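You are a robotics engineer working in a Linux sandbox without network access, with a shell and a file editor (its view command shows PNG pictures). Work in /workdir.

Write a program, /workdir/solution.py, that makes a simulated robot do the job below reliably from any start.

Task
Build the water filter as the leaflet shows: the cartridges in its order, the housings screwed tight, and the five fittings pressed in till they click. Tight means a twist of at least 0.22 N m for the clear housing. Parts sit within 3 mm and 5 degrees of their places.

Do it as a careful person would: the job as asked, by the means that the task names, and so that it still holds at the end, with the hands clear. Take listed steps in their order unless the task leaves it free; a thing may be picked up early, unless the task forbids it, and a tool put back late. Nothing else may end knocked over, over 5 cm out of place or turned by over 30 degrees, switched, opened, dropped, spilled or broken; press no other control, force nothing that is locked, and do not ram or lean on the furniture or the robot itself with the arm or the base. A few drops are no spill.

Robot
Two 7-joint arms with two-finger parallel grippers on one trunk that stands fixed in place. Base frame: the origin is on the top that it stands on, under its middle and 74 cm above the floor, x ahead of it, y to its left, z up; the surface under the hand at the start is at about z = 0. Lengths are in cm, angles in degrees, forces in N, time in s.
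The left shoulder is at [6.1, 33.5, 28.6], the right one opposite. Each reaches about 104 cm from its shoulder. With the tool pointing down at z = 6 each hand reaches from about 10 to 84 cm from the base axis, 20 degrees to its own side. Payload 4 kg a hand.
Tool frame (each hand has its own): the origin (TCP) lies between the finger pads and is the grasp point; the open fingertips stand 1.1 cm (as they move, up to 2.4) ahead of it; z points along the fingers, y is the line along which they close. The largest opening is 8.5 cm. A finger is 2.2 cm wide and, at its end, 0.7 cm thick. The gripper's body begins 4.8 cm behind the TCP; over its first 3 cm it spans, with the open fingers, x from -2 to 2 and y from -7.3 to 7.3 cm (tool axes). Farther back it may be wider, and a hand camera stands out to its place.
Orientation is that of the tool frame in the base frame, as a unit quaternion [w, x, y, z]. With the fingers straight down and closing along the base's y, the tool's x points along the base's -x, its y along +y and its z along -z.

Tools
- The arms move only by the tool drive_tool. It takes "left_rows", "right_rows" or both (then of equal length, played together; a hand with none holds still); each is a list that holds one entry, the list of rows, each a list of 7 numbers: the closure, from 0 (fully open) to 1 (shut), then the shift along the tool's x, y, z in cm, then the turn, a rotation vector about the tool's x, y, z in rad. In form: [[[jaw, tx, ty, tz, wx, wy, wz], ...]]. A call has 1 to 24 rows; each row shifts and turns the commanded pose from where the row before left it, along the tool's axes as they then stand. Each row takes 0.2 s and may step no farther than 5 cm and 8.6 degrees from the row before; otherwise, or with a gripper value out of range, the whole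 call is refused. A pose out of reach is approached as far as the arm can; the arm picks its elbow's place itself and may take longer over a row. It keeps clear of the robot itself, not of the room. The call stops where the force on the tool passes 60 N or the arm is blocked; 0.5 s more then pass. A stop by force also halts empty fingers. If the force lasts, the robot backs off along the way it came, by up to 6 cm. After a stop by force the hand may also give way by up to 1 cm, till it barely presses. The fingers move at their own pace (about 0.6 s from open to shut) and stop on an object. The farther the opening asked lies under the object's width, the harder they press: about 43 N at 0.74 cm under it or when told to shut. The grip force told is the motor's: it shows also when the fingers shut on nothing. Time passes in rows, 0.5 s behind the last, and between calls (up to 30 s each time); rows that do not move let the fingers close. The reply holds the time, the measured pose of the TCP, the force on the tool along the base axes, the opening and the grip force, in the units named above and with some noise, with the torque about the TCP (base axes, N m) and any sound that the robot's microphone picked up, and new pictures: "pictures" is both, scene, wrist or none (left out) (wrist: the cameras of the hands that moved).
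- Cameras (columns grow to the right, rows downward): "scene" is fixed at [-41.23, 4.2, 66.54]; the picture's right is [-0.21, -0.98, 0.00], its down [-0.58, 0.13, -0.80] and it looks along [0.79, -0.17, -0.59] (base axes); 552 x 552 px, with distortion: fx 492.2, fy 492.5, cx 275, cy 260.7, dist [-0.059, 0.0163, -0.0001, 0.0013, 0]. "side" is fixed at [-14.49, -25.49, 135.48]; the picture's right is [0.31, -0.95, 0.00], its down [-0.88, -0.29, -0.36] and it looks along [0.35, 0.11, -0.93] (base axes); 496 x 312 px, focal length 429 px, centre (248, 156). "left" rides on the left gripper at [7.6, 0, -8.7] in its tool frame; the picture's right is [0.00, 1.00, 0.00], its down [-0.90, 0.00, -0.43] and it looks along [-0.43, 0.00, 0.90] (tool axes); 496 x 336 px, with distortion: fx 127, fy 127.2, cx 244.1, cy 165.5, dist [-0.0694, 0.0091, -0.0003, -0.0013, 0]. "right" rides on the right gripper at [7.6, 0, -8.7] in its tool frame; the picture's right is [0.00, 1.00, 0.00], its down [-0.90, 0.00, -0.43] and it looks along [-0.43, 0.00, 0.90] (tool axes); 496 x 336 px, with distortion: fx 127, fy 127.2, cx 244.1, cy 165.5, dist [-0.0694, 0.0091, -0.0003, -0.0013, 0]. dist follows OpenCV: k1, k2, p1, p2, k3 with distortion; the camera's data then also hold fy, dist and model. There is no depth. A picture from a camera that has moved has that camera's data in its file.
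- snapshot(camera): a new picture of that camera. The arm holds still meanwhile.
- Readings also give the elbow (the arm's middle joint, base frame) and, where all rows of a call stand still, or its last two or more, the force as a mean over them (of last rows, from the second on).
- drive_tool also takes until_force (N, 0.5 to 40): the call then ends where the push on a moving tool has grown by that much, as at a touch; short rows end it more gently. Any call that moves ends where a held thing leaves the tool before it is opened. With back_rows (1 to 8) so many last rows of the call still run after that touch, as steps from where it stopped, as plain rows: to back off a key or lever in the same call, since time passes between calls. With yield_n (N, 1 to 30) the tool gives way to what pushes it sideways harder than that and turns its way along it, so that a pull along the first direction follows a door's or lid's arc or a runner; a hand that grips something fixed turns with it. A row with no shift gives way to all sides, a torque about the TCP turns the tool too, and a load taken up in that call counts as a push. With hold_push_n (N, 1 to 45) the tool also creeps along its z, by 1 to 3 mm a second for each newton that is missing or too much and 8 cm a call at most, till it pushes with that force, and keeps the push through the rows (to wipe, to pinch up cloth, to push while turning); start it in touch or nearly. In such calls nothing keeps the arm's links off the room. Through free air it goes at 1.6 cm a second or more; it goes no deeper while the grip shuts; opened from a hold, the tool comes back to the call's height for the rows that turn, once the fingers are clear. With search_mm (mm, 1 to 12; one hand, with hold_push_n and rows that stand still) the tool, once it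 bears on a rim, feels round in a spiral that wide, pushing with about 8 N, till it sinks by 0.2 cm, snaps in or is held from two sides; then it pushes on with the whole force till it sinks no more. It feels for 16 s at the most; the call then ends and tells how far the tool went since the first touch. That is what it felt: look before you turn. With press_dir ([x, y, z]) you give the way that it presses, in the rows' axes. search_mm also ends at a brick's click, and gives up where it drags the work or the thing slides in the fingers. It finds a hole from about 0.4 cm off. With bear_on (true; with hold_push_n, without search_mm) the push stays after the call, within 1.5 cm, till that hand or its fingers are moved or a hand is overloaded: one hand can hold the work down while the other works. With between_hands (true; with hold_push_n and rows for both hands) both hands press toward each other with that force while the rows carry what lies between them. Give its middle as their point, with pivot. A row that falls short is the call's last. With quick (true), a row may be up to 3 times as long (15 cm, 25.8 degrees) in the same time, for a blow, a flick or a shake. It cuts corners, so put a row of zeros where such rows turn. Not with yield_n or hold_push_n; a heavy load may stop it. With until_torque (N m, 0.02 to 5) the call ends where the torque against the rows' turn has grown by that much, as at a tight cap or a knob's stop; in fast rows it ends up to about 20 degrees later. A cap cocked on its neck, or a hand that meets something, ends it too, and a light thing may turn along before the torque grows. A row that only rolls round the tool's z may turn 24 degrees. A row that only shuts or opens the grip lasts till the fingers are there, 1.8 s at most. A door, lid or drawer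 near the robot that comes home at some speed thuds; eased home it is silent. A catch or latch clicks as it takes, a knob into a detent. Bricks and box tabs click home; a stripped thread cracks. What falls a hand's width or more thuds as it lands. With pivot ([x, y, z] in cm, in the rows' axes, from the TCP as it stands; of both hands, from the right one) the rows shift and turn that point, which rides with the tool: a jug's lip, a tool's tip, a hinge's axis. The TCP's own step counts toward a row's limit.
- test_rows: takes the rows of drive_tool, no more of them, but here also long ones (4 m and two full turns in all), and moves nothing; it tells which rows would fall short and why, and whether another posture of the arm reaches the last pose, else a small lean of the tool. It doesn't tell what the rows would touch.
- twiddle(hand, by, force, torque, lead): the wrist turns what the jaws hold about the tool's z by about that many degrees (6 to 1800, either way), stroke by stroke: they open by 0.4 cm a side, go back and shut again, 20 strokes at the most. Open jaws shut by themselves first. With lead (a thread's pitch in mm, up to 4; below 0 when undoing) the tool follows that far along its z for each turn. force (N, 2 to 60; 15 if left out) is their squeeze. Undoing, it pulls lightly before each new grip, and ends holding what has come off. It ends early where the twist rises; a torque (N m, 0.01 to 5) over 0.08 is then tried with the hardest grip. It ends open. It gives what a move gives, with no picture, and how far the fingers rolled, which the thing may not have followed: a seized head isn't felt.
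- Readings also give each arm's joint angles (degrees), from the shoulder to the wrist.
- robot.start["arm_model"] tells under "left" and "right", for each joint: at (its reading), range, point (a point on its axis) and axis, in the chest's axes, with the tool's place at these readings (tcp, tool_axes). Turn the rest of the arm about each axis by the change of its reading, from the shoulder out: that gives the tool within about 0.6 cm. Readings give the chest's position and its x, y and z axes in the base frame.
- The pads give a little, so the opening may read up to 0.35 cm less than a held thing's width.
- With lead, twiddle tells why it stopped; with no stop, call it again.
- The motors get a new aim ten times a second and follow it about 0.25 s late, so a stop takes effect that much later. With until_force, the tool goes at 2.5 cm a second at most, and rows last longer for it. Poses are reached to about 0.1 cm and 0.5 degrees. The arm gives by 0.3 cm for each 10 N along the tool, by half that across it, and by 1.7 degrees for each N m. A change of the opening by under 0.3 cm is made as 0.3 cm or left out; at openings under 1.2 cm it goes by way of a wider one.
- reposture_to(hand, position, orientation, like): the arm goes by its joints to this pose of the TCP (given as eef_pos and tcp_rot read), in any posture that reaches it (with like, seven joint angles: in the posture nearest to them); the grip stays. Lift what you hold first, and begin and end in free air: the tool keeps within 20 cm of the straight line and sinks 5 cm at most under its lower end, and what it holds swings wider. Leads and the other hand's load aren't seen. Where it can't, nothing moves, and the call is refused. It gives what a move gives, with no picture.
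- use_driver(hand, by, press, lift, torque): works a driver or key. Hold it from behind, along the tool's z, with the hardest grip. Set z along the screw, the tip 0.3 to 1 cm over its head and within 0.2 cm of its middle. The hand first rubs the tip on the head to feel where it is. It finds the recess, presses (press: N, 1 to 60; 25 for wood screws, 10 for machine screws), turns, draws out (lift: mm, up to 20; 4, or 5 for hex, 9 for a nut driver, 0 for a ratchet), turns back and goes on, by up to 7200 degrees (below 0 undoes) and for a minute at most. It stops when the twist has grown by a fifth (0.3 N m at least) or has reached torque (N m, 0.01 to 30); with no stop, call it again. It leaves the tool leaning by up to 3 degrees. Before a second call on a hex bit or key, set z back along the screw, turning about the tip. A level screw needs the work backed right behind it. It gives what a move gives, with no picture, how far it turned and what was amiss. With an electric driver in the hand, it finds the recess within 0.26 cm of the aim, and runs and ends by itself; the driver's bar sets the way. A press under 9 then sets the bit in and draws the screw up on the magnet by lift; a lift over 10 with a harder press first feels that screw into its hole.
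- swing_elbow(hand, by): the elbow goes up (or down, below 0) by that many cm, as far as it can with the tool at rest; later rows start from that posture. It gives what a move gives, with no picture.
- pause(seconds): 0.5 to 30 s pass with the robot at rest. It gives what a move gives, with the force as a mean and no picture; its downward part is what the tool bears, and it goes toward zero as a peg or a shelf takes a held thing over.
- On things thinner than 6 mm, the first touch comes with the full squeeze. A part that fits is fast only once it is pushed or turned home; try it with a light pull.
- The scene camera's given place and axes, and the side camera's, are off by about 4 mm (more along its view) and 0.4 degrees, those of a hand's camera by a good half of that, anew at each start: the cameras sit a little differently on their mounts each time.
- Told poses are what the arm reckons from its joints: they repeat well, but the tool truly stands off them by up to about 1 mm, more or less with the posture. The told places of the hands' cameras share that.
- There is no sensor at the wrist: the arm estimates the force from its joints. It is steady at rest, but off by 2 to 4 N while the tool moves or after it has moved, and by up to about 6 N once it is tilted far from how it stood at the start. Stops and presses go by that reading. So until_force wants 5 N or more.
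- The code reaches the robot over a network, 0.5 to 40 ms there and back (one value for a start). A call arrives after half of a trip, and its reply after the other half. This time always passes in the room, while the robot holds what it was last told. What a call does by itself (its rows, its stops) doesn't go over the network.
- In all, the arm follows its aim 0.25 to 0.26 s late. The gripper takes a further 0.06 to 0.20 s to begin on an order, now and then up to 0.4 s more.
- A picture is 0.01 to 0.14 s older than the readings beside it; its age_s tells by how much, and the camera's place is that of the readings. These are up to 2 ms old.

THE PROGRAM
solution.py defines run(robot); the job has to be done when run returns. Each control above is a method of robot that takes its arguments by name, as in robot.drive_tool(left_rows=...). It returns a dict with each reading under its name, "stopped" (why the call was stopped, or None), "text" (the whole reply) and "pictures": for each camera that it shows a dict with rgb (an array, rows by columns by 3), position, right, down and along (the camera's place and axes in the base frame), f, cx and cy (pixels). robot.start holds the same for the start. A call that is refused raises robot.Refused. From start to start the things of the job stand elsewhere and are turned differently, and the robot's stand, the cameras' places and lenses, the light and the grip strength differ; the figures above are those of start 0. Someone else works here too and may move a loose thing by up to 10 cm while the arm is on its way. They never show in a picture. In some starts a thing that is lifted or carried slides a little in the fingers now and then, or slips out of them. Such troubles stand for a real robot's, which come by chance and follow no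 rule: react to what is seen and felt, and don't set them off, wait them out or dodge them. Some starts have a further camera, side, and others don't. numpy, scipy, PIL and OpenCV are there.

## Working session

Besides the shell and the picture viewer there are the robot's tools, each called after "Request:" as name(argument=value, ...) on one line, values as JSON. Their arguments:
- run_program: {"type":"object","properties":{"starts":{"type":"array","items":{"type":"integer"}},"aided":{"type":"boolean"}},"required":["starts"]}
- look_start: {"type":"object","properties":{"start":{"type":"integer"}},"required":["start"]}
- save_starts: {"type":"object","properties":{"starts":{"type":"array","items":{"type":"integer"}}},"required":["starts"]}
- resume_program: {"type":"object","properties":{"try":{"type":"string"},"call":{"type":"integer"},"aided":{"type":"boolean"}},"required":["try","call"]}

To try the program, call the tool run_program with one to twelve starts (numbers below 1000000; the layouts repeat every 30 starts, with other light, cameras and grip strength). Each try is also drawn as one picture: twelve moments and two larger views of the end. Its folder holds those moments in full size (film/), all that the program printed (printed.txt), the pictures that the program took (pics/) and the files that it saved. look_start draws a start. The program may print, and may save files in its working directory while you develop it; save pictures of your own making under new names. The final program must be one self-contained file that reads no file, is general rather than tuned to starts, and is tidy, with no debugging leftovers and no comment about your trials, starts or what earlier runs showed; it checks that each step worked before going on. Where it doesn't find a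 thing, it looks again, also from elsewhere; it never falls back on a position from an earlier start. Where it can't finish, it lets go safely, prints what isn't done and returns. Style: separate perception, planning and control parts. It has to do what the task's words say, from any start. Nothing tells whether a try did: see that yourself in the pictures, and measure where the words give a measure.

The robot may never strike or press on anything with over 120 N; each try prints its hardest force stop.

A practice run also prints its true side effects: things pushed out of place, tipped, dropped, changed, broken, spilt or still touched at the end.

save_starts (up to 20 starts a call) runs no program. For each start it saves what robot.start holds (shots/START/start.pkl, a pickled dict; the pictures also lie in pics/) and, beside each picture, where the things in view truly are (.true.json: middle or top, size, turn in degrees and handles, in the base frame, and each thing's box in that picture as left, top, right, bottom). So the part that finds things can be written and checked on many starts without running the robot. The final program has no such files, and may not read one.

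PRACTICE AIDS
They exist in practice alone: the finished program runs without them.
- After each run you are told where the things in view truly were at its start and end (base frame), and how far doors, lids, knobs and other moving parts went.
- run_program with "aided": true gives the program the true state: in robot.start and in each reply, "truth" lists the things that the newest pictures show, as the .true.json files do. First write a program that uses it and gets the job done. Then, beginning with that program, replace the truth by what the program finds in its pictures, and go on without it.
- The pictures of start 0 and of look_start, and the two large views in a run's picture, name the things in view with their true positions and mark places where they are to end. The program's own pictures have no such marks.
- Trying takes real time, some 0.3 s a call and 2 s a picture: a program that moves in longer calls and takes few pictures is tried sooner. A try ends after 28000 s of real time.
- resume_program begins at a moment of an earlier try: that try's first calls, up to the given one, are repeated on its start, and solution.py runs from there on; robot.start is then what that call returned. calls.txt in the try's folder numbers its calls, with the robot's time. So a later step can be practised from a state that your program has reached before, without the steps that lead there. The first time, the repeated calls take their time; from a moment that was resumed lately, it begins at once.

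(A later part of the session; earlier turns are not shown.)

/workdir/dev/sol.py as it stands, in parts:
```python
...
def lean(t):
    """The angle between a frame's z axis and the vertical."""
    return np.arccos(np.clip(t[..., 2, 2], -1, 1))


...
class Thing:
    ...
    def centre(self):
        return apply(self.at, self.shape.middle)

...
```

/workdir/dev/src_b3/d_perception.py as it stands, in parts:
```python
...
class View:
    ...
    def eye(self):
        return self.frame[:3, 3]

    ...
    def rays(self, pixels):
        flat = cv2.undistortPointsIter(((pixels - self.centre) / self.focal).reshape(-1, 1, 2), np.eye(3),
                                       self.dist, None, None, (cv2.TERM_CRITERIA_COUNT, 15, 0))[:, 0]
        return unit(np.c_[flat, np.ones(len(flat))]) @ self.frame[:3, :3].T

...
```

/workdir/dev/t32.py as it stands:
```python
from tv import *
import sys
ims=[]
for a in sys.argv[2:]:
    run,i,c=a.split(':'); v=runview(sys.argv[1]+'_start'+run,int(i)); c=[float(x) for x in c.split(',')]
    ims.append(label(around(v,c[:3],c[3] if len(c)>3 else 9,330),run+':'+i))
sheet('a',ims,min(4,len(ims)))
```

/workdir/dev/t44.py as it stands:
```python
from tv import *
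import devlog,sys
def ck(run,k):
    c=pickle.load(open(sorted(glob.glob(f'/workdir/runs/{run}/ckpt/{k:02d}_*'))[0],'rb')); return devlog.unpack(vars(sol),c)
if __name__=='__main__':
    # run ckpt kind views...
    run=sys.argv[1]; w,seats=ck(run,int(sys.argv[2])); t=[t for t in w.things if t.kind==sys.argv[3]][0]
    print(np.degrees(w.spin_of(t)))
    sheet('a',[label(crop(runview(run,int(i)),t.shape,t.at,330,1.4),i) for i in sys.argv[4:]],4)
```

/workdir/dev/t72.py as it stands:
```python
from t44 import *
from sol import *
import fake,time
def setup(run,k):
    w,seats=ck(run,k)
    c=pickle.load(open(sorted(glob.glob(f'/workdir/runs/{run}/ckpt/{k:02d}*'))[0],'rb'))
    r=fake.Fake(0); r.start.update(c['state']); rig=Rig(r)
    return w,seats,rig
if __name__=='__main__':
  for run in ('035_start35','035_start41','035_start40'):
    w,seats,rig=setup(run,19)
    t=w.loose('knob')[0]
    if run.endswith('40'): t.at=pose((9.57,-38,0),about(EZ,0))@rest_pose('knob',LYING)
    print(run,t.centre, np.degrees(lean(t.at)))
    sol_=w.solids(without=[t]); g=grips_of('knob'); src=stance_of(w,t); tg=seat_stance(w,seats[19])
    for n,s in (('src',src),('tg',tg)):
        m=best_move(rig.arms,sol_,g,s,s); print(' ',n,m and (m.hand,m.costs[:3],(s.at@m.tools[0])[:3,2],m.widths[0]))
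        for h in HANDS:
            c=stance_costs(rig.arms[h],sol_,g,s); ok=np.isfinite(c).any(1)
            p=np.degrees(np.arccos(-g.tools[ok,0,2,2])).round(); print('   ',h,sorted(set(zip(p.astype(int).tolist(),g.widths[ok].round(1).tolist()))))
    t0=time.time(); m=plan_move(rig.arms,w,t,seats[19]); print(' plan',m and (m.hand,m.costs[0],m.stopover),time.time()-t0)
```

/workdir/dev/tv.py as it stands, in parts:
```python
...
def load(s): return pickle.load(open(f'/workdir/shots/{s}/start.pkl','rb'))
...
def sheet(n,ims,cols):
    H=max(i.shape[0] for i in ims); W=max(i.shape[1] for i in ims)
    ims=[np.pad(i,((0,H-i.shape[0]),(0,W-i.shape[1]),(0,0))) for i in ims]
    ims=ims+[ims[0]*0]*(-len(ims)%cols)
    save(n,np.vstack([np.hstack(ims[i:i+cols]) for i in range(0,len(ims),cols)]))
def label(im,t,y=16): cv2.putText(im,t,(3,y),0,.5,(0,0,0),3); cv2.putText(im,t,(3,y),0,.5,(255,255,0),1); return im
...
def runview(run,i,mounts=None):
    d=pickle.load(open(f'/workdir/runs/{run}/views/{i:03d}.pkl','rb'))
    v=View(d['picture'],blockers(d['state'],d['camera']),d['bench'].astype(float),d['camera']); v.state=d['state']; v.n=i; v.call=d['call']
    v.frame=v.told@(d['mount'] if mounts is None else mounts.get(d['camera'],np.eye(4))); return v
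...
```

```bash
cd /workdir/dev; python3 t32.py 035 $(for i in 240 241 242 243 244 245 246 247; do echo 40:$i:9.57,-38,1.5,14; done); python3 - <<'E'
from t72 import *
for k in (0,7,8,12,13,15,19):
    w,s=ck('035_start40',k); print(k,[(t.centre.round(1),round(np.degrees(lean(t.at)))) for t in w.things if t.kind=='knob'])
E
```

```text
0 [(array([ 29.7, -21.8,   1.5]), 0)]
7 [(array([ 29.7, -21.8,   1.5]), 0)]
8 [(array([ 29.7, -21.8,   1.5]), 0)]
12 [(array([ 29.7, -21.8,   1.5]), 0)]
13 [(array([ 29.7, -21.8,   1.5]), 0)]
15 [(array([ 20.4, -12.5,   1.5]), 90)]
19 [(array([ 23.2, -12.1,   4.3]), 90)]
```

View /workdir/v/a.png

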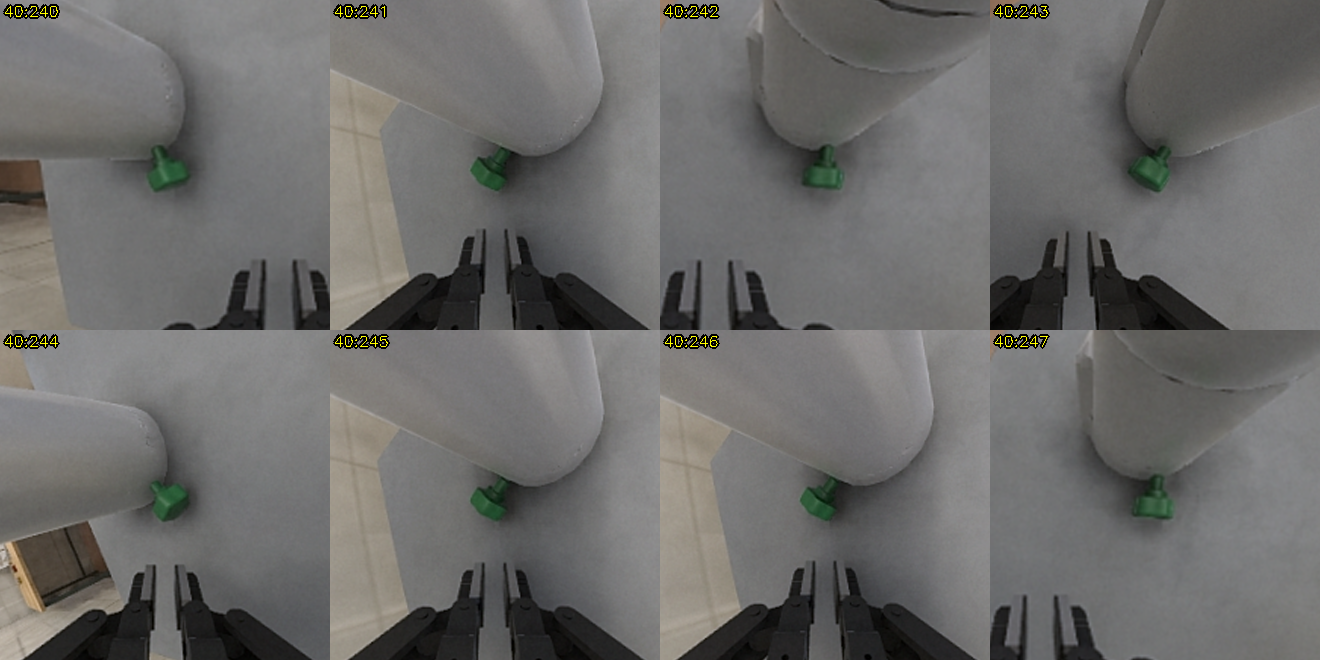

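```bash
cd /workdir/dev; cat > t73.py <<'E'
from t72 import *
import cv2
run='035_start40'
n=len(glob.glob(f'/workdir/runs/{run}/views/*'))
last=None
for i in list(range(130,n)):
    v=runview(run,i); raw=pickle.load(open(f'/workdir/runs/{run}/views/{i:03d}.pkl','rb')); im=raw['picture']['rgb'].astype(int)
    g=(im[...,1]>im[...,0]+22)&(im[...,1]>im[...,2]+15)
    k,lab,st,cen=cv2.connectedComponentsWithStats(g.astype(np.uint8))
    out=[]
    for j in range(1,k):
        if st[j,4]>25:
            ray=v.rays(cen[j][None])[0] if hasattr(v,'rays') else None
            p=v.eye+ray*(1.5-v.eye[2])/ray[2]
            if ray[2]<-.3: out.append(p[:2].round().astype(int).tolist())
    print(i,raw['call'],out,end=' | ')
E
grep -n "def " src/d_perception.py | sed -n 1,14p; python3 t73.py | cut -c1-3500
```

```text
5:def ramp(x, low, high):
9:def sample(image, pixels):
21:    def __init__(self, picture, blockers, bench, camera=None):
36:    def eye(self):
39:    def project(self, points):
50:    def rays(self, pixels):
55:    def _depth_of(self, blockers):
67:    def sees(self, points, pixels=None):
73:    def scale(self, points):
77:    def feature(self, name):
83:    def _feature(self, name):
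117:def measure_edges(shape, at, view, reach):
148:def motion_rows(points, gradients, frame):
154:def nudge(frame, step):
130 563 [[29, -21]] | 131 571 [] | 132 580 [] | 133 582 [] | 134 590 [] | 135 597 [] | 136 600 [[29, -25]] | 137 607 [] | 138 609 [] | 139 611 [[24, -15], [58, 12]] | 140 645 [[27, -13]] | 141 649 [[30, -12]] | 142 657 [] | 143 665 [] | 144 667 [] | 145 674 [[30, -23], [24, -16]] | 146 676 [[30, -23], [53, 14], [24, -15]] | 147 678 [[57, 14], [30, -23], [23, -14]] | 148 709 [[24, -8]] | 149 719 [] | 150 729 [] | 151 737 [] | 152 739 [] | 153 749 [] | 154 754 [[30, -20]] | 155 756 [] | 156 759 [[30, -22]] | 157 762 [[27, -19]] | 158 764 [] | 159 774 [[52, -10]] | 160 780 [[19, -14]] | 161 782 [[10, -38], [22, -12]] | 162 784 [[9, -39], [21, -11]] | 163 788 [[9, -39], [21, -12]] | 164 790 [[9, -40]] | 165 793 [[9, -39], [22, -10]] | 166 795 [[23, -12]] | 167 802 [[9, -38], [8, -41]] | 168 809 [[10, -40], [9, -39]] | 169 811 [[10, -39], [24, -13]] | 170 818 [[10, -39], [23, -13]] | 171 820 [[23, -15]] | 172 822 [[58, 16], [10, -39], [22, -14]] | 173 870 [[23, -10]] | 174 872 [[9, -39], [21, -13]] | 175 880 [[20, -10]] | 176 888 [[53, -14], [19, -12]] | 177 890 [[9, -40], [20, -14]] | 178 898 [[24, -14]] | 179 900 [[23, -15]] | 180 903 [[27, -15]] | 181 920 [[25, -15]] | 182 926 [[23, -17], [10, -41]] | 183 928 [[23, -18]] | 184 936 [[23, -16]] | 185 938 [[23, -15], [10, -40]] | 186 944 [] | 187 948 [[23, -16]] | 188 956 [[11, -41], [24, -17]] | 189 964 [] | 190 966 [[24, -17], [11, -39]] | 191 976 [] | 192 978 [] | 193 979 [[10, -38]] | 194 982 [[54, 7]] | 195 991 [[64, 1]] | 196 993 [] | 197 1005 [] | 198 1008 [] | 199 1023 [[65, 8]] | 200 1026 [] | 201 1028 [[67, 25]] | 202 1031 [[53, -5]] | 203 1033 [[53, -4]] | 204 1040 [] | 205 1042 [] | 206 1045 []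 | 207 1066 [[64, 10]] | 208 1070 [] | 209 1073 [[19, -11]] | 210 1082 [[20, -13], [9, -39]] | 211 1084 [[18, -10], [9, -38]] | 212 1086 [[17, -11]] | 213 1088 [[18, -11]] | 214 1090 [[18, -11]] | 215 1092 [[19, -11]] | 216 1094 [[19, -12]] | 217 1096 [] | 218 1098 [[19, -11]] | 219 1105 [[21, -14], [9, -40]] | 220 1107 [[23, -14], [10, -40]] | 221 1110 [] | 222 1120 [[22, -15], [9, -40]] | 223 1122 [[22, -13], [9, -39]] | 224 1142 [[21, -13]] | 225 1147 [[23, -14], [9, -39]] | 226 1149 [[9, -39], [22, -12]] | 227 1151 [[23, -15]] | 228 1153 [[23, -15]] | 229 1155 [[21, -13], [10, -39]] | 230 1157 [[23, -14]] | 231 1159 [[51, 13]] | 232 1161 [[21, -11], [9, -39]] | 233 1164 [[22, -11], [10, -38]] | 234 1166 [[54, -1], [24, -14], [10, -39]] | 235 1168 [] | 236 1170 [[24, -16], [10, -40]] | 237 1172 [] | 238 1174 [] | 239 1176 [] | 240 1179 [[10, -38]] | 241 1181 [[10, -39]] | 242 1184 [[10, -38]] | 243 1187 [[10, -38]] | 244 1192 [[10, -38]] | 245 1194 [[10, -39]] | 246 1196 [[9, -37], [10, -39]] | 247 1199 [[10, -38]] | 248 1203 [[10, -38]] | 249 1205 [[9, -39]] | 250 1207 [[10, -39]] | 251 1209 [[24, -11], [10, -38]] | 252 1213 [[10, -38]] | 253 1215 [[9, -39]] | 
```

```bash
cd /workdir/dev; awk '/ #73[0-9] /{p=1} / #792 /{p=0} p' ../runs/035_start40/log.txt | cut -c1-200 | sed 's/ q\[[^]]*\]//' | grep -v "path cost"; cat > t74.py <<'E'
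from t72 import *
import cv2
ims=[]
for i in (156,157,158,159,160,161):
    raw=pickle.load(open(f'/workdir/runs/035_start40/views/{i:03d}.pkl','rb')); ims.append(label(raw['picture']['rgb'],str(i)))
sheet('a',ims,3)
E
python3 t74.py
```

```text
  #730 drive r n1  t1289 p[40.97, -37.8, 7.46] F[2.4, 0.3, 0.4] M0.09 w3.29  
  #731 drive r n5 {'until_force': 7.0} t1291 p[40.98, -37.78, 4.99] F[0.6, 0.5, 1.6] M0.08 w3.29  
  #732 drive r n5 {'until_force': 7.0} t1292 p[40.97, -37.82, 4.51] F[0.7, 0.5, 1.0] M0.07 w3.29 stopped in row 5 (right hand): the force on the tool changed by as m
  #733 drive r n1  t1294 p[40.97, -37.82, 4.5] F[0.8, 0.7, 0.8] M0.08 w5.04  
  #734 drive r n4  t1295 p[40.19, -38.27, 10.12] F[0.9, -1.3, 0.0] M0.19 w5.04  
  #735 drive r n11  t1299 p[63.06, -33.64, 53.98] F[1.3, -1.1, 1.7] M0.23 w5.04  
  #736 drive l n14  t1302 p[46.52, -38.69, 11.2] F[1.7, -1.7, -0.4] M0.11 w7.88  
  #737 view 151 left eye [ 37.49 -42.01  17.7 ]
    locate housing score 0.48 newest 0.44 lean 90 at [ 43.83 -42.25   2.84] moved [0.2 0.2 0. ]
  #738 drive l n14  t1307 p[41.87, -37.07, 8.66] F[1.0, -2.0, -2.0] M-0.11 w7.88  
  #739 view 152 left eye [ 42.15 -35.58  20.06]
    leaning 0.54 lean 91 
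    locate housing score 0.55 newest 0.58 lean 90 at [ 43.81 -42.26   2.84] moved [-0.02 -0.01  0.  ]
    take housing left cost 7.1 pitch 45 width 5.66 open 7.9 via [ 38.46 -19.94  -0.  ]
  #740 drive l n1  t1308 p[41.81, -37.19, 8.29] F[0.2, -1.3, -2.7] M-0.06 w7.88  
  #741 drive l n11 {'until_force': 8.0} t1311 p[43.29, -40.88, 4.53] F[0.2, -1.4, -1.7] M-0.01 w7.88  
  #742 drive l n5 {'until_force': 8.0} t1313 p[43.52, -41.6, 3.74] F[0.8, -1.9, -2.4] M-0.11 w7.88  
  #743 drive l n1  t1314 p[43.52, -41.6, 3.79] F[-0.4, -2.3, -1.7] M-0.03 w5.72  
    grasp width 5.72 of 5.66 error [ 0.02  0.06 -0.04] force [-0.4 -2.3 -1.7] grip 51.7
  #744 drive l n4  t1316 p[43.47, -41.57, 8.29] F[-0.3, -2.4, -4.4] M-0.1 w5.72  
  #745 drive l n14  t1317 p[43.54, -40.6, 21.16] F[1.7, -1.9, -2.8] M-0.21 w0.0 stopped in row 4 (left hand): the held thing left the tool; the commanded pose is now th
PRINT the housing of socket 3: the left arm was stopped on its way: stopped in row 4 (left hand): the held thing left the tool; the commanded pose is now the measured one
  #746 drive l n2  t1318 p[43.51, -40.58, 26.16] F[0.4, -1.8, -1.8] M-0.11 w0.0  
   remedy raise_elbow left
  #747 swing l n0 {'by': 1.3472049704607372} t1320 p[43.54, -40.61, 26.22] F[-0.4, -2.0, -1.8] M0.05 w0.0  
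  #748 drive l n8  t1322 p[41.46, -29.39, 12.81] F[1.3, -1.2, -1.9] M-0.03 w0.0  
  #749 view 153 left eye [ 44.26 -31.25  23.82]
  #750 drive l n10  t1324 p[49.23, 13.31, 22.17] F[0.0, -0.3, -0.7] M0.12 w0.0  
   remedy reposture right
  #751 repos r n0 {'position': [50.815723903714314, -18.895383304942204, 44.045915151474816], 'orientation': [np.float64(-0.17590440585409664), np.float64(0.8067713138607938), np.float64(-0.5392833670
  #752 repos r n0 {'position': [37.66407073080478, -17.835104862659207, 16.535096433578445], 'orientation': [np.float64(-5.538774594685438e-05), np.float64(0.8433580348390233), np.float64(-0.537352043
  #753 drive r n5  t1331 p[34.57, -38.06, 15.04] F[1.2, -1.9, 0.2] M0.05 w5.04  
  #754 view 154 right eye [ 34.65 -45.84  23.84]
    manifold support 0.21 moved [0.26 0.17] -0.77
  #755 drive r n8  t1336 p[42.71, -33.28, 7.83] F[2.3, -1.3, 0.1] M0.03 w5.04  
  #756 view 155 right eye [ 49.54 -33.3   17.43]
   remedy raise_elbow right
  #757 swing r n0 {'by': 4.285508374323442} t1339 p[42.77, -33.26, 7.92] F[2.6, -1.4, 1.0] M0.0 w5.04  
  #758 drive r n9  t1341 p[23.41, -20.11, 10.07] F[0.6, -1.2, 2.0] M-0.06 w5.04  
  #759 view 156 right eye [ 30.28 -25.05  18.25]
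    tumble connector 0.29 at [ 42.37 -44.62   3.72] lean 159
  #760 drive r n9  t1346 p[47.43, -43.5, 13.8] F[1.2, 0.4, 1.9] M0.01 w7.92  
  #761 drive r n4  t1349 p[47.89, -44.92, 8.57] F[1.4, -0.8, 0.9] M0.24 w7.92  
  #762 view 157 right eye [ 47.96 -52.7   17.4 ]
    locate housing score 0.41 newest 0.37 lean 90 at [ 41.91 -49.39   2.8 ] moved [ 0.01  0.11 -0.  ]
  #763 drive r n5  t1351 p[40.55, -45.37, 9.73] F[2.5, -1.0, 0.4] M-0.02 w7.92  
  #764 view 158 right eye [ 41.31 -47.58  21.26]
    leaning 0.45 lean 90 
    locate housing score 0.45 newest 0.46 lean 90 at [ 41.91 -49.4    2.8 ] moved [-0.01 -0.01  0.  ]
    take housing right cost 6.5 pitch 60 width 5.66 open 7.9 via [ 38.46 -19.94  -0.  ]
  #765 drive r n1  t1352 p[40.73, -45.63, 9.63] F[2.8, -0.5, 0.8] M-0.01 w7.92  
  #766 drive r n11 {'until_force': 8.0} t1355 p[41.49, -48.16, 4.82] F[1.2, -0.6, 2.3] M-0.15 w7.92  
  #767 drive r n5 {'until_force': 8.0} t1357 p[41.71, -48.67, 4.02] F[0.7, -0.1, 2.2] M0.01 w7.92  
  #768 drive r n1  t1358 p[41.67, -48.64, 4.0] F[0.9, -0.4, 2.2] M0.03 w5.64  
    grasp width 5.64 of 5.66 error [-0.   -0.01 -0.11] force [ 0.9 -0.4  2.2] grip 51.6
  #769 drive r n4  t1360 p[41.68, -48.65, 8.52] F[2.1, -0.8, -2.4] M-0.03 w5.64  
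   remedy raise_elbow right
  #770 swing r n0 {'by': 3.369263738880875} t1363 p[41.69, -48.68, 8.5] F[1.6, -1.1, 1.0] M0.0 w5.64  
  #771 drive r n10  t1366 p[39.57, -27.59, 21.44] F[2.3, -1.2, 0.1] M0.16 w5.64  
  #772 drive r n5  t1369 p[38.66, -23.04, 14.32] F[0.2, -0.3, 1.0] M0.13 w5.64  
  #773 drive r n2  t1370 p[39.52, -20.64, 10.9] F[0.2, -2.0, 0.7] M-0.05 w5.64  
  #774 view 159 right eye [ 48.9  -27.3    8.57]
    in hand 0.14 free 0.27 change [-0.08  0.   -0.15] pitch 0.1 width 5.64
  #775 drive r n1  t1370 p[39.31, -20.57, 9.14] F[0.5, -0.6, 2.6] M0.11 w5.64  
  #776 drive r n5 {'until_force': 7.0} t1372 p[39.32, -20.64, 8.22] F[0.6, -0.9, 4.1] M0.17 w5.64 stopped in row 4 (right hand): the force on the tool changed by as mu
  #777 drive r n1  t1373 p[39.32, -20.64, 8.22] F[0.8, -0.4, 3.2] M0.17 w7.24  
  #778 drive r n5  t1374 p[44.05, -24.13, 11.7] F[0.3, 0.2, 0.8] M0.04 w7.24  
  #779 drive l n11  t1377 p[33.79, -12.14, 8.54] F[0.6, -0.6, -1.3] M0.07 w5.6  
  #780 view 160 left eye [41.   -9.   16.89]
    locate housing score 0.01 newest 0.01 lean 90 at [ 37.13 -22.34   2.8 ] moved [-1.3  -2.36 -2.72]
  #781 drive l n9  t1380 p[29.27, -18.14, 8.37] F[1.1, -0.9, -0.7] M-0.09 w5.6  
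  #782 view 161 left eye [ 29.47 -22.66  18.98]
    leaning 0.01 lean 5 
    locate housing score 0.00 newest 0.00 lean 0 at [ 38.07 -19.97   5.52] moved [-0.36  0.01  0.  ]
  #783 drive l n5  t1382 p[31.34, -22.9, 11.26] F[0.4, -0.6, -1.2] M0.04 w5.6  
  #784 view 162 left eye [ 37.54 -26.7   20.14]
    leaning 0.01 lean 4 
    locate housing score 0.00 newest 0.00 lean 0 at [ 38.28 -19.81   5.52] moved [-0.15  0.18 -0.  ]
  #785 drive l n14  t1386 p[57.55, 9.38, 54.13] F[1.5, -1.8, -1.8] M0.03 w5.6  
   remedy raise_elbow right
  #786 swing r n0 {'by': 3.5154490481989598} t1387 p[44.04, -24.11, 11.7] F[0.4, -0.7, 2.1] M-0.05 w7.24  
  #787 drive r n8  t1389 p[36.02, -18.54, 16.87] F[0.9, 0.4, 0.5] M0.06 w7.24  
  #788 view 163 right eye [ 42.77 -22.27  25.73]
  #789 drive r n6  t1391 p[40.11, -6.19, 10.48] F[1.4, -0.9, 1.2] M0.07 w7.24  
  #790 view 164 right eye [46.9  -6.31 20.07]
    manifold support 0.59 moved [-0.29 -0.39] -1.50
PRINT the housing of socket 3: the part is no longer where it was
  #791 drive r n11  t1398 p[57.69, -9.8, 54.0] F[1.4, -0.9, -0.1] M0.22 w7.24  
```

View /workdir/v/a.png

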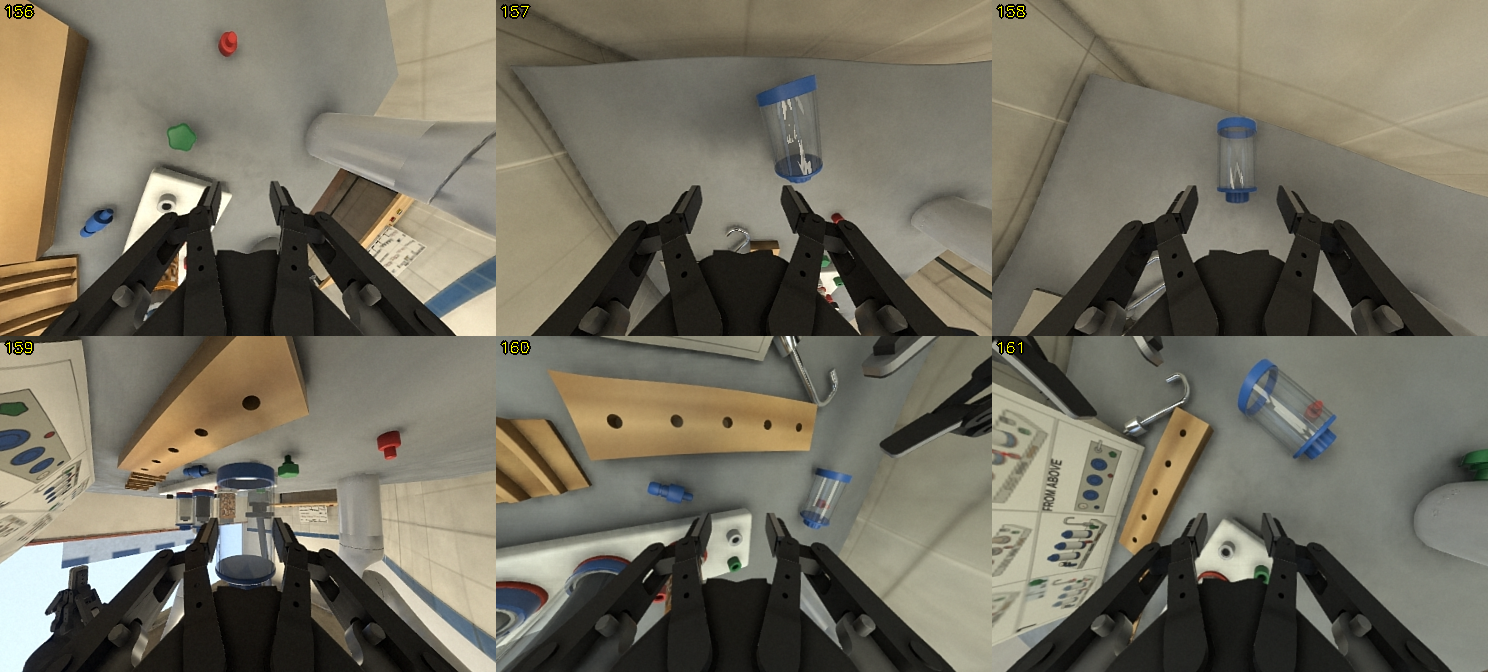

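```bash
cd /workdir/dev; wc -l src/*; cat opts.json ../opts.json 2>/dev/null; cat src/fg_grips*
```

```text
   120 src/a_common.py
   250 src/b_models.py
   158 src/c_robot.py
   555 src/d_perception.py
   265 src/e_motion.py
   171 src/f_world.py
   316 src/fg_grips.py
   113 src/g_rig.py
   192 src/h_pilot.py
   206 src/i_scout.py
   524 src/j_builder.py
    32 src/k_run.py
  2902 total
{"rounds":8,"goon":1,"loud":0}
# ======================================================================================
# Planning: grips and moves
# ======================================================================================

MOST_TILT, AWKWARD = 63 * DEG, 24.0
LIFT, HOVER, SPREAD = 4.5, 2.0, 2.2


@dataclass
class Grips:
    """Tool poses in a part's frame and their costs, by grip and by azimuth round the part.

    For each grip also the width between the pads and the opening with which the fingers come and go.
    """
    tools: np.ndarray
    costs: np.ndarray
    widths: np.ndarray
    openings: np.ndarray

    def __getitem__(self, index):
        return Grips(*(values[index] for values in vars(self).values()))

    def __add__(self, more):
        return Grips(*map(np.concatenate, zip(vars(self).values(), vars(more).values())))


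@dataclass
class Stance:
    """A pose of a part, the height that fingertips must stay above, and how far it rises to be clear.

    With some slack the fingers may brush what stands next to it.
    """
    at: np.ndarray
    floor: float
    rise: float = LIFT
    tilt: float = MOST_TILT
    faces: int = 0
    slack: float = 0.0


@dataclass
class Move:
    """Ways in which one hand can take a part, best first. Without a stop-over the part goes to its seat."""
    hand: str
    tools: np.ndarray
    costs: np.ndarray
    widths: np.ndarray
    openings: np.ndarray
    stopover: Stance = None


def pitched(pitches):
    return about(EY, pitches) @ DOWN


def all_round(tips, rotation, costs, widths, openings, count=24):
    """Grips from the places of the fingertips and the tool's rotation, repeated round the part's axis."""
    tools = pose(tips - tip_reach(widths)[:, None] * rotation[..., 2], rotation)
    tools = spun(np.arange(count) * 2 * np.pi / count) @ tools[:, None]
    return Grips(tools, np.tile(costs[:, None], count), widths, openings)


def on_edge(point, pitches):
    """Places of the fingertips' middle that put their lowest edge on a point."""
    return point + (PAD_HALF_WIDTH * np.sign(pitches))[:, None] * pitched(pitches)[..., 0]


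def end_grips(length, count):
    """Grips from end to end, with which a lying part can be got out of a corner."""
    sides, depths = grid((-90 * DEG, 90 * DEG), (0.3, 0.6))
    rotation, widths = about(EX, sides) @ DOWN, np.full(4, length)
    return all_round(length / 2 * EZ + depths[:, None] * rotation[..., 2], rotation, 12 - depths, widths,
                     widths + SPREAD, count)


def fitting_round(kind, grips):
    """The grips, without those in which the hand would meet the part anywhere but with its pads."""
    part = [Drums(BULKS[kind], np.eye(4))]
    count = None if kind == "tap" else 1
    for width in np.unique(grips.widths):
        body = np.concatenate([finger_balls(width + 0.6)]
                              + [hand_balls(width + SPREAD) + [0, 0, -back, 0.15] for back in (0, 3)])
        alike = np.flatnonzero(grips.widths == width)
        for batch in np.array_split(alike, len(alike) // 40 + 1):
            room = gaps(part, moved(grips.tools[batch, :count], body), 0.1, False).min(-1)
            grips.costs[batch] += np.where(room > 0, 0, np.inf)
    return grips[np.isfinite(grips.costs).any(1)]


@lru_cache(None)
def grips_of(kind):
    """All grips across a part's axis in which a stretch of one of its drums lies well on the pads."""
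    if kind == "seal":
        pitches = np.arange(-3, 4) * 12 * DEG
        tips = on_edge(np.array([0, 2.64, 0.04]), pitches) - np.outer(np.sign(pitches), 0.5 * DOWN[0])
        return all_round(tips, pitched(pitches), 8 * np.abs(pitches), np.full(7, 0.65), np.full(7, SPREAD))
    shape = BULKS[kind]
    top = shape.hull[:, 2].max()
    pitches, heights, depths = grid(np.arange(-10, 11) * 15 * DEG, np.arange(0.1, top, max(0.12, top / 36)),
                                    (-0.3, -0.15, 0, 0.12, 0.25, 0.45, 0.7, 1.1, 1.8))
    rotation = pitched(pitches)
    tips = heights[:, None] * EZ + depths[:, None] * rotation[..., 2]
    finger = apply(pose(tips, rotation), balls(np.linspace(-1.2, 1.2, 13), [0], np.arange(-4.1, 0.15, 0.2), 0)[:, :3])
    half = np.sqrt(np.maximum(shape.girth(finger[..., 2]) ** 2 - finger[..., 0] ** 2, 0)).max(1)
    axis = np.arange(0.025, top, 0.05)
    x, _, z = np.moveaxis(apply(inverse(pose(tips, rotation)), np.outer(axis, EZ)), -1, 0)
    bite = np.minimum(PAD_HALF_WIDTH - np.abs(x), np.minimum(-z, z + PAD_LENGTH))
    contact = (bite > 0.05) & (shape.girth(axis) > np.maximum(half[:, None] - 0.01, 0))
    hold, bite = np.clip(0.05 * contact.sum(1), 0.01, 2.4), (bite * contact).max(1)
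    lever = np.abs(contact @ axis / np.maximum(contact.sum(1), 1) - top / 2) * np.abs(np.sin(pitches))
    costs = 2.5 / hold + 3 * np.maximum(0.8 - bite, 0) + 0.4 * lever + 0.2 * depths
    widths = 2 * (shape.girth(axis) * contact).max(1)
    good = (hold > 0.45) & (bite > 0.25) & ((kind != "housing") | (widths < 4) | (np.abs(pitches) > 25 * DEG))
    count = 10 if kind == "knob" else 24
    grips = all_round(tips[good], rotation[good], costs[good], widths[good], widths[good] + SPREAD, count)
    if kind == "knob":
        flat_or_corner = np.outer(grips.widths > 2.5, np.resize([1, -1], count))
        grips.tools = grips.tools @ pose(0.15 * flat_or_corner[..., None] * EY)
    if kind in PORTS and kind != "tap":
        grips += end_grips(top, count)
    return fitting_round(kind, grips)


@lru_cache(None)
def presses_of(kind):
    """Tool poses that put the fingertips where a part is pressed: on its top, its ring or its shoulder."""
    height, opening = {"seal": (0.5, 5.15), "tap": (3.6, 1.3)}.get(kind, (SHAPES[kind].hull[:, 2].max(), 0.0))
    pitches = np.array([-55, -45, -35, 35, 45, 55] if kind == "tap" else [-36, -24, -12, 0, 12, 24, 36]) * DEG
    openings = np.full(len(pitches), opening)
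    grips = all_round(on_edge(height * EZ, pitches), pitched(pitches), 4 * np.abs(pitches), openings, openings)
    if kind == "tap":
        raised = moved(shifted(grips.tools, 0.4 * EZ), hand_balls(opening))
        grips.costs[gaps([Drums(SHAPES[kind], np.eye(4))], raised, 0.5, False).min(-1) < 0.2] = np.inf
    return grips


def pokes():
    """Tool poses that put the shut fingertips on one side of a seal, just outside its socket."""
    rolls, flips = grid(np.array([0, -12, 12, -24, 24]) * DEG, (0, np.pi))
    rotation, shut = about(EX, rolls) @ DOWN @ about(EZ, flips), np.zeros(len(flips))
    tips = (2.52 + PAD_HALF_WIDTH) * EX + np.outer(0.7 * np.abs(np.sin(rolls)), EZ)
    return all_round(tips, rotation, shut, shut, shut, 1)


def spout_grips():
    """Grips from above on the bend of the tap's spout."""
    pitches, flips = grid(np.arange(-2, 3) * 20 * DEG, (0, np.pi))
    rotation, widths = pitched(pitches) @ about(EZ, flips), np.full(len(flips), 2 * SPOUT.radius[0])
    return all_round(SPOUT.a[2] + 1.4 * rotation[..., 2], rotation, np.abs(pitches), widths, widths + 3.4, 1)


def way_out(tools, widths):
    """The tool drawn back along its fingers till they are clear of the part."""
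    return tools @ pose(np.multiply.outer(-4.0 - widths / 2, EZ))


def rough_costs(grips, stance):
    """What each grip costs on a part in this stance, as far as its tilt and its fingertips' height tell."""
    tools = stance.at @ grips.tools
    x, y, z, height = np.moveaxis(tools[..., 2, :], -1, 0)
    tilt = np.arccos(np.clip(-z, -1, 1))
    spare = (height + z * tip_reach(grips.widths)[:, None] - PAD_HALF_WIDTH * np.abs(x)
             - (grips.openings[:, None] / 2 + 0.7) * np.abs(y) - stance.floor)
    costs = grips.costs / 2 + 2.5 * tilt ** 2 + 10 * np.abs(y) + 4 * np.maximum(0.25 - spare, 0)
    return np.where((tilt < stance.tilt) & (spare > 0), costs, np.inf)


def stance_costs(arm, solids, grips, stance):
    """What each grip costs an arm on a part in this stance; infinite where the hand can't come, stand and go."""
    costs = rough_costs(grips, stance)
    tools = stance.at @ grips.tools
    stops = np.stack([tools, shifted(tools, stance.rise * EZ), way_out(tools, grips.widths[:, None])], 2)
    own = solids + [Balls(arm.column, 0.5)]
    fingers = len(finger_balls(0))
    for opening in np.unique(grips.openings):
        live = np.isfinite(costs) & (grips.openings == opening)[:, None]
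        body = moved(stops[live], hand_balls(opening))
        near = gaps(own, body[..., :fingers, :], 1.0, False).min((1, 2), initial=1)
        far = gaps(own, body[..., fingers:, :], 2.0).min((1, 2), initial=2)
        costs[live] += np.where((near > 0.05 - stance.slack) & (far > 0.5 - stance.slack / 4),
                                2 * (1 - near) + 1.5 * (2 - far) + 20 * np.maximum(-near, 0), np.inf)
    live = np.isfinite(costs)
    costs[live] += reach_cost(arm, solids, stops[live]).max(1, initial=0)
    return costs


def facing_cost(faces, angle):
    miss = np.abs(wrap(faces * angle)) / max(faces, 1)
    return 5 * (miss > 2 * DEG) + 3 * miss


def shortlist(grips, source, target):
    """For each pitch, width and azimuth the best grip and one elsewhere on the part, each also with less spread."""
    rough = rough_costs(grips, source) + rough_costs(grips, target).min(1, keepdims=True)
    family = np.unique(np.c_[grips.tools[:, 0, :3, 2], grips.widths].round(2), axis=0, return_inverse=True)[1].ravel()
    places, chosen = grips.tools[:, 0, :3, 3], set()
    for kin in (np.flatnonzero(family == f) for f in range(family.max() + 1)):
        costs = rough[kin]
        for _ in range(2):
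            best = costs.argmin(0)
            chosen |= set(kin[best[np.isfinite(costs.min(0))]])
            costs = np.where(cdist(places[kin], places[kin[best]]) > 0.8, costs, np.inf)
    grips = grips[np.tile(np.array(sorted(chosen), int), 2)]
    grips.openings[len(chosen):] -= 1.3
    grips.costs[len(chosen):] += 2.5
    return grips


def best_move(arms, solids, grips, source, target):
    """The cheapest way to take a part from one stance to another in one grip, or None."""
    grips, best = shortlist(grips, source, target), None
    count = grips.costs.shape[1]
    turns = facing_cost(target.faces, np.subtract.outer(np.arange(count), np.arange(count)) * 2 * np.pi / count)
    for hand, arm in arms.items():
        near = solids + [Balls(a.column, 0.5) for a in arms.values() if a is not arm]
        costs = stance_costs(arm, near, grips, source)
        live = np.isfinite(costs).any(1)
        costs[live] += (stance_costs(arm, near, grips[live], target)[:, None] + turns).min(2, initial=np.inf)
        g, a = np.unravel_index(np.argsort(costs, None)[:min(20, np.isfinite(costs).sum())], costs.shape)
        if len(g) and (best is None or costs[g[0], a[0]] < best.costs[0]):
            best = Move(hand, grips.tools[g, a], costs[g, a], grips.widths[g], grips.openings[g])
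    return best


def free_spots(world, solids, arms, near, size, count):
    """Places on the bench with room round them that these arms reach with ease."""
    cells = box_points(BENCH_LOW + 7, BENCH_HIGH - 7, 2.5)
    points = apply(world.room, np.c_[cells, np.zeros(len(cells))])
    room = np.min([gaps(solids, np.c_[points + z * EZ, np.zeros(len(points))], 16, False) for z in (1, 8)], 0)
    room = np.minimum(room, gaps(world.walls(), np.c_[points, np.full(len(points), 9)], 16, False)) - size / 2
    costs = 0.7 * np.maximum(9 - room, 0) + 0.02 * norm(points - near) + np.where(room > 2.5, 0, np.inf)
    for arm in arms:
        costs += 0.4 * np.maximum(np.abs(norm((points - arm.shoulder)[:, :2]) - 46) - 8, 0) + 2 * arm.backward(points)
    spots = []
    while len(spots) < count and np.isfinite(costs.min()):
        spots.append(points[costs.argmin()])
        costs[norm(points - spots[-1]) < 9] = np.inf
    return spots


def rests_on_the_way(kind):
    """The ways in which a part can be set down, the safer and handier one first."""
    if kind in (*STANDING, "housing"):
        return [UPRIGHT, LYING]
    return [RESTS["tap"][0]] if kind == "tap" else [next(rest for rest in RESTS[kind] if rest != UPRIGHT), UPRIGHT]


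def stopovers(world, solids, arms, thing, rest, count=3):
    """Stances on the bench for these arms. A lying part has its top toward one side of the first arm."""
    size = np.ptp(thing.shape.hull, axis=0)
    drop = 0.3 * (size[2] < 5 and thing.kind not in STANDING)
    for spot in free_spots(world, solids, arms, thing.centre, size[0] if rest == UPRIGHT else size[2], count):
        for yaw in [0] if rest == UPRIGHT else heading(arms[0].shoulder - spot) + np.array([50, -50, 110, -110]) * DEG:
            yield Stance(pose(spot + drop * EZ, about(EZ, yaw)) @ rest_pose(thing.kind, rest), floor_for(thing.kind, 0))


def floor_for(kind, level):
    return level if kind == "seal" else level + 0.1


def stance_of(world, thing):
    """How a part stands now, with the rims and ports that it may be standing among."""
    low = max(apply(thing.at, thing.shape.hull)[:, 2].min(), 0)
    over_plate = Block(world.manifold, PLATE_LOW, PLATE_HIGH + 20 * EZ).distance(thing.centre) < 0
    if over_plate and lean(thing.at) < 20 * DEG:
        fitting = FITS[thing.kind]
        floor = max(floor_for(thing.kind, low), fitting.fingers)
        return Stance(thing.at, floor, max(LIFT, fitting.entry + HOVER - low))
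    return Stance(thing.at, floor_for(thing.kind, low))


def seat_stance(world, seat):
    fitting = FITS[seat.kind]
    return Stance(world.pose_of(seat, fitting.release), fitting.fingers, fitting.entry + HOVER - fitting.release,
                  DEG if seat.kind == "housing" else MOST_TILT, FACES.get(seat.kind, 0))


def plan_move(arms, world, thing, seat, direct_only=False):
    """A move to the seat, or else to a stop-over. Fingers may brush other things only where nothing else works."""
    solids, grips, target = world.solids(without=[thing]), grips_of(thing.kind), seat_stance(world, seat)
    for slack in (0.0, 0.6, 1.2):
        source = replace(stance_of(world, thing), slack=slack)
        move = best_move(arms, solids, grips, source, target)
        if move and move.costs[0] < AWKWARD:
            return move
        if direct_only:
            return None
        moves = [move for move in (move, move_to_stopover(arms, world, thing, source, target)) if move]
        if moves:
            return min(moves, key=lambda move: move.costs[0])
    return None


def move_to_stopover(arms, world, thing, source, target):
    """The best move to a stance from which the seat can be reached, if need be by way of an upright stance."""
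    solids, grips = world.solids(without=[thing]), grips_of(thing.kind)
    around = solids + [Balls(arm.column) for arm in arms.values()]
    takers, bringers = ([arms[move.hand]] if move else []
                        for move in (best_move(arms, solids, grips, stance, stance) for stance in (source, target)))
    teams = [takers] if takers == bringers else [bringers + takers, takers]
    goals, offers = [(0.0, target)], []
    for rest in rests_on_the_way(thing.kind) if takers else []:
        onward = []
        for stance in (s for team in teams for s in stopovers(world, around, team, thing, rest)):
            first = best_move(arms, solids, grips, source, stance)
            if first or rest == UPRIGHT:
                seconds = ((cost, best_move(arms, solids, grips, stance, goal)) for cost, goal in goals)
                onward.append((next((cost + move.costs[0] for cost, move in seconds if move), 99), stance))
            if first and norm(stance.at - source.at).max() > 1:
                offers.append(replace(first, costs=first.costs + onward[-1][0], stopover=stance))
            if sum(offer.costs[0] < 2 * AWKWARD for offer in offers) > (1 if rest == UPRIGHT else 3):
                break
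        if any(offer.costs[0] < AWKWARD + 4 for offer in offers):
            break
        goals += sorted(onward, key=lambda goal: goal[0])[:1]
    return min(offers, key=lambda offer: offer.costs[0], default=None)
```

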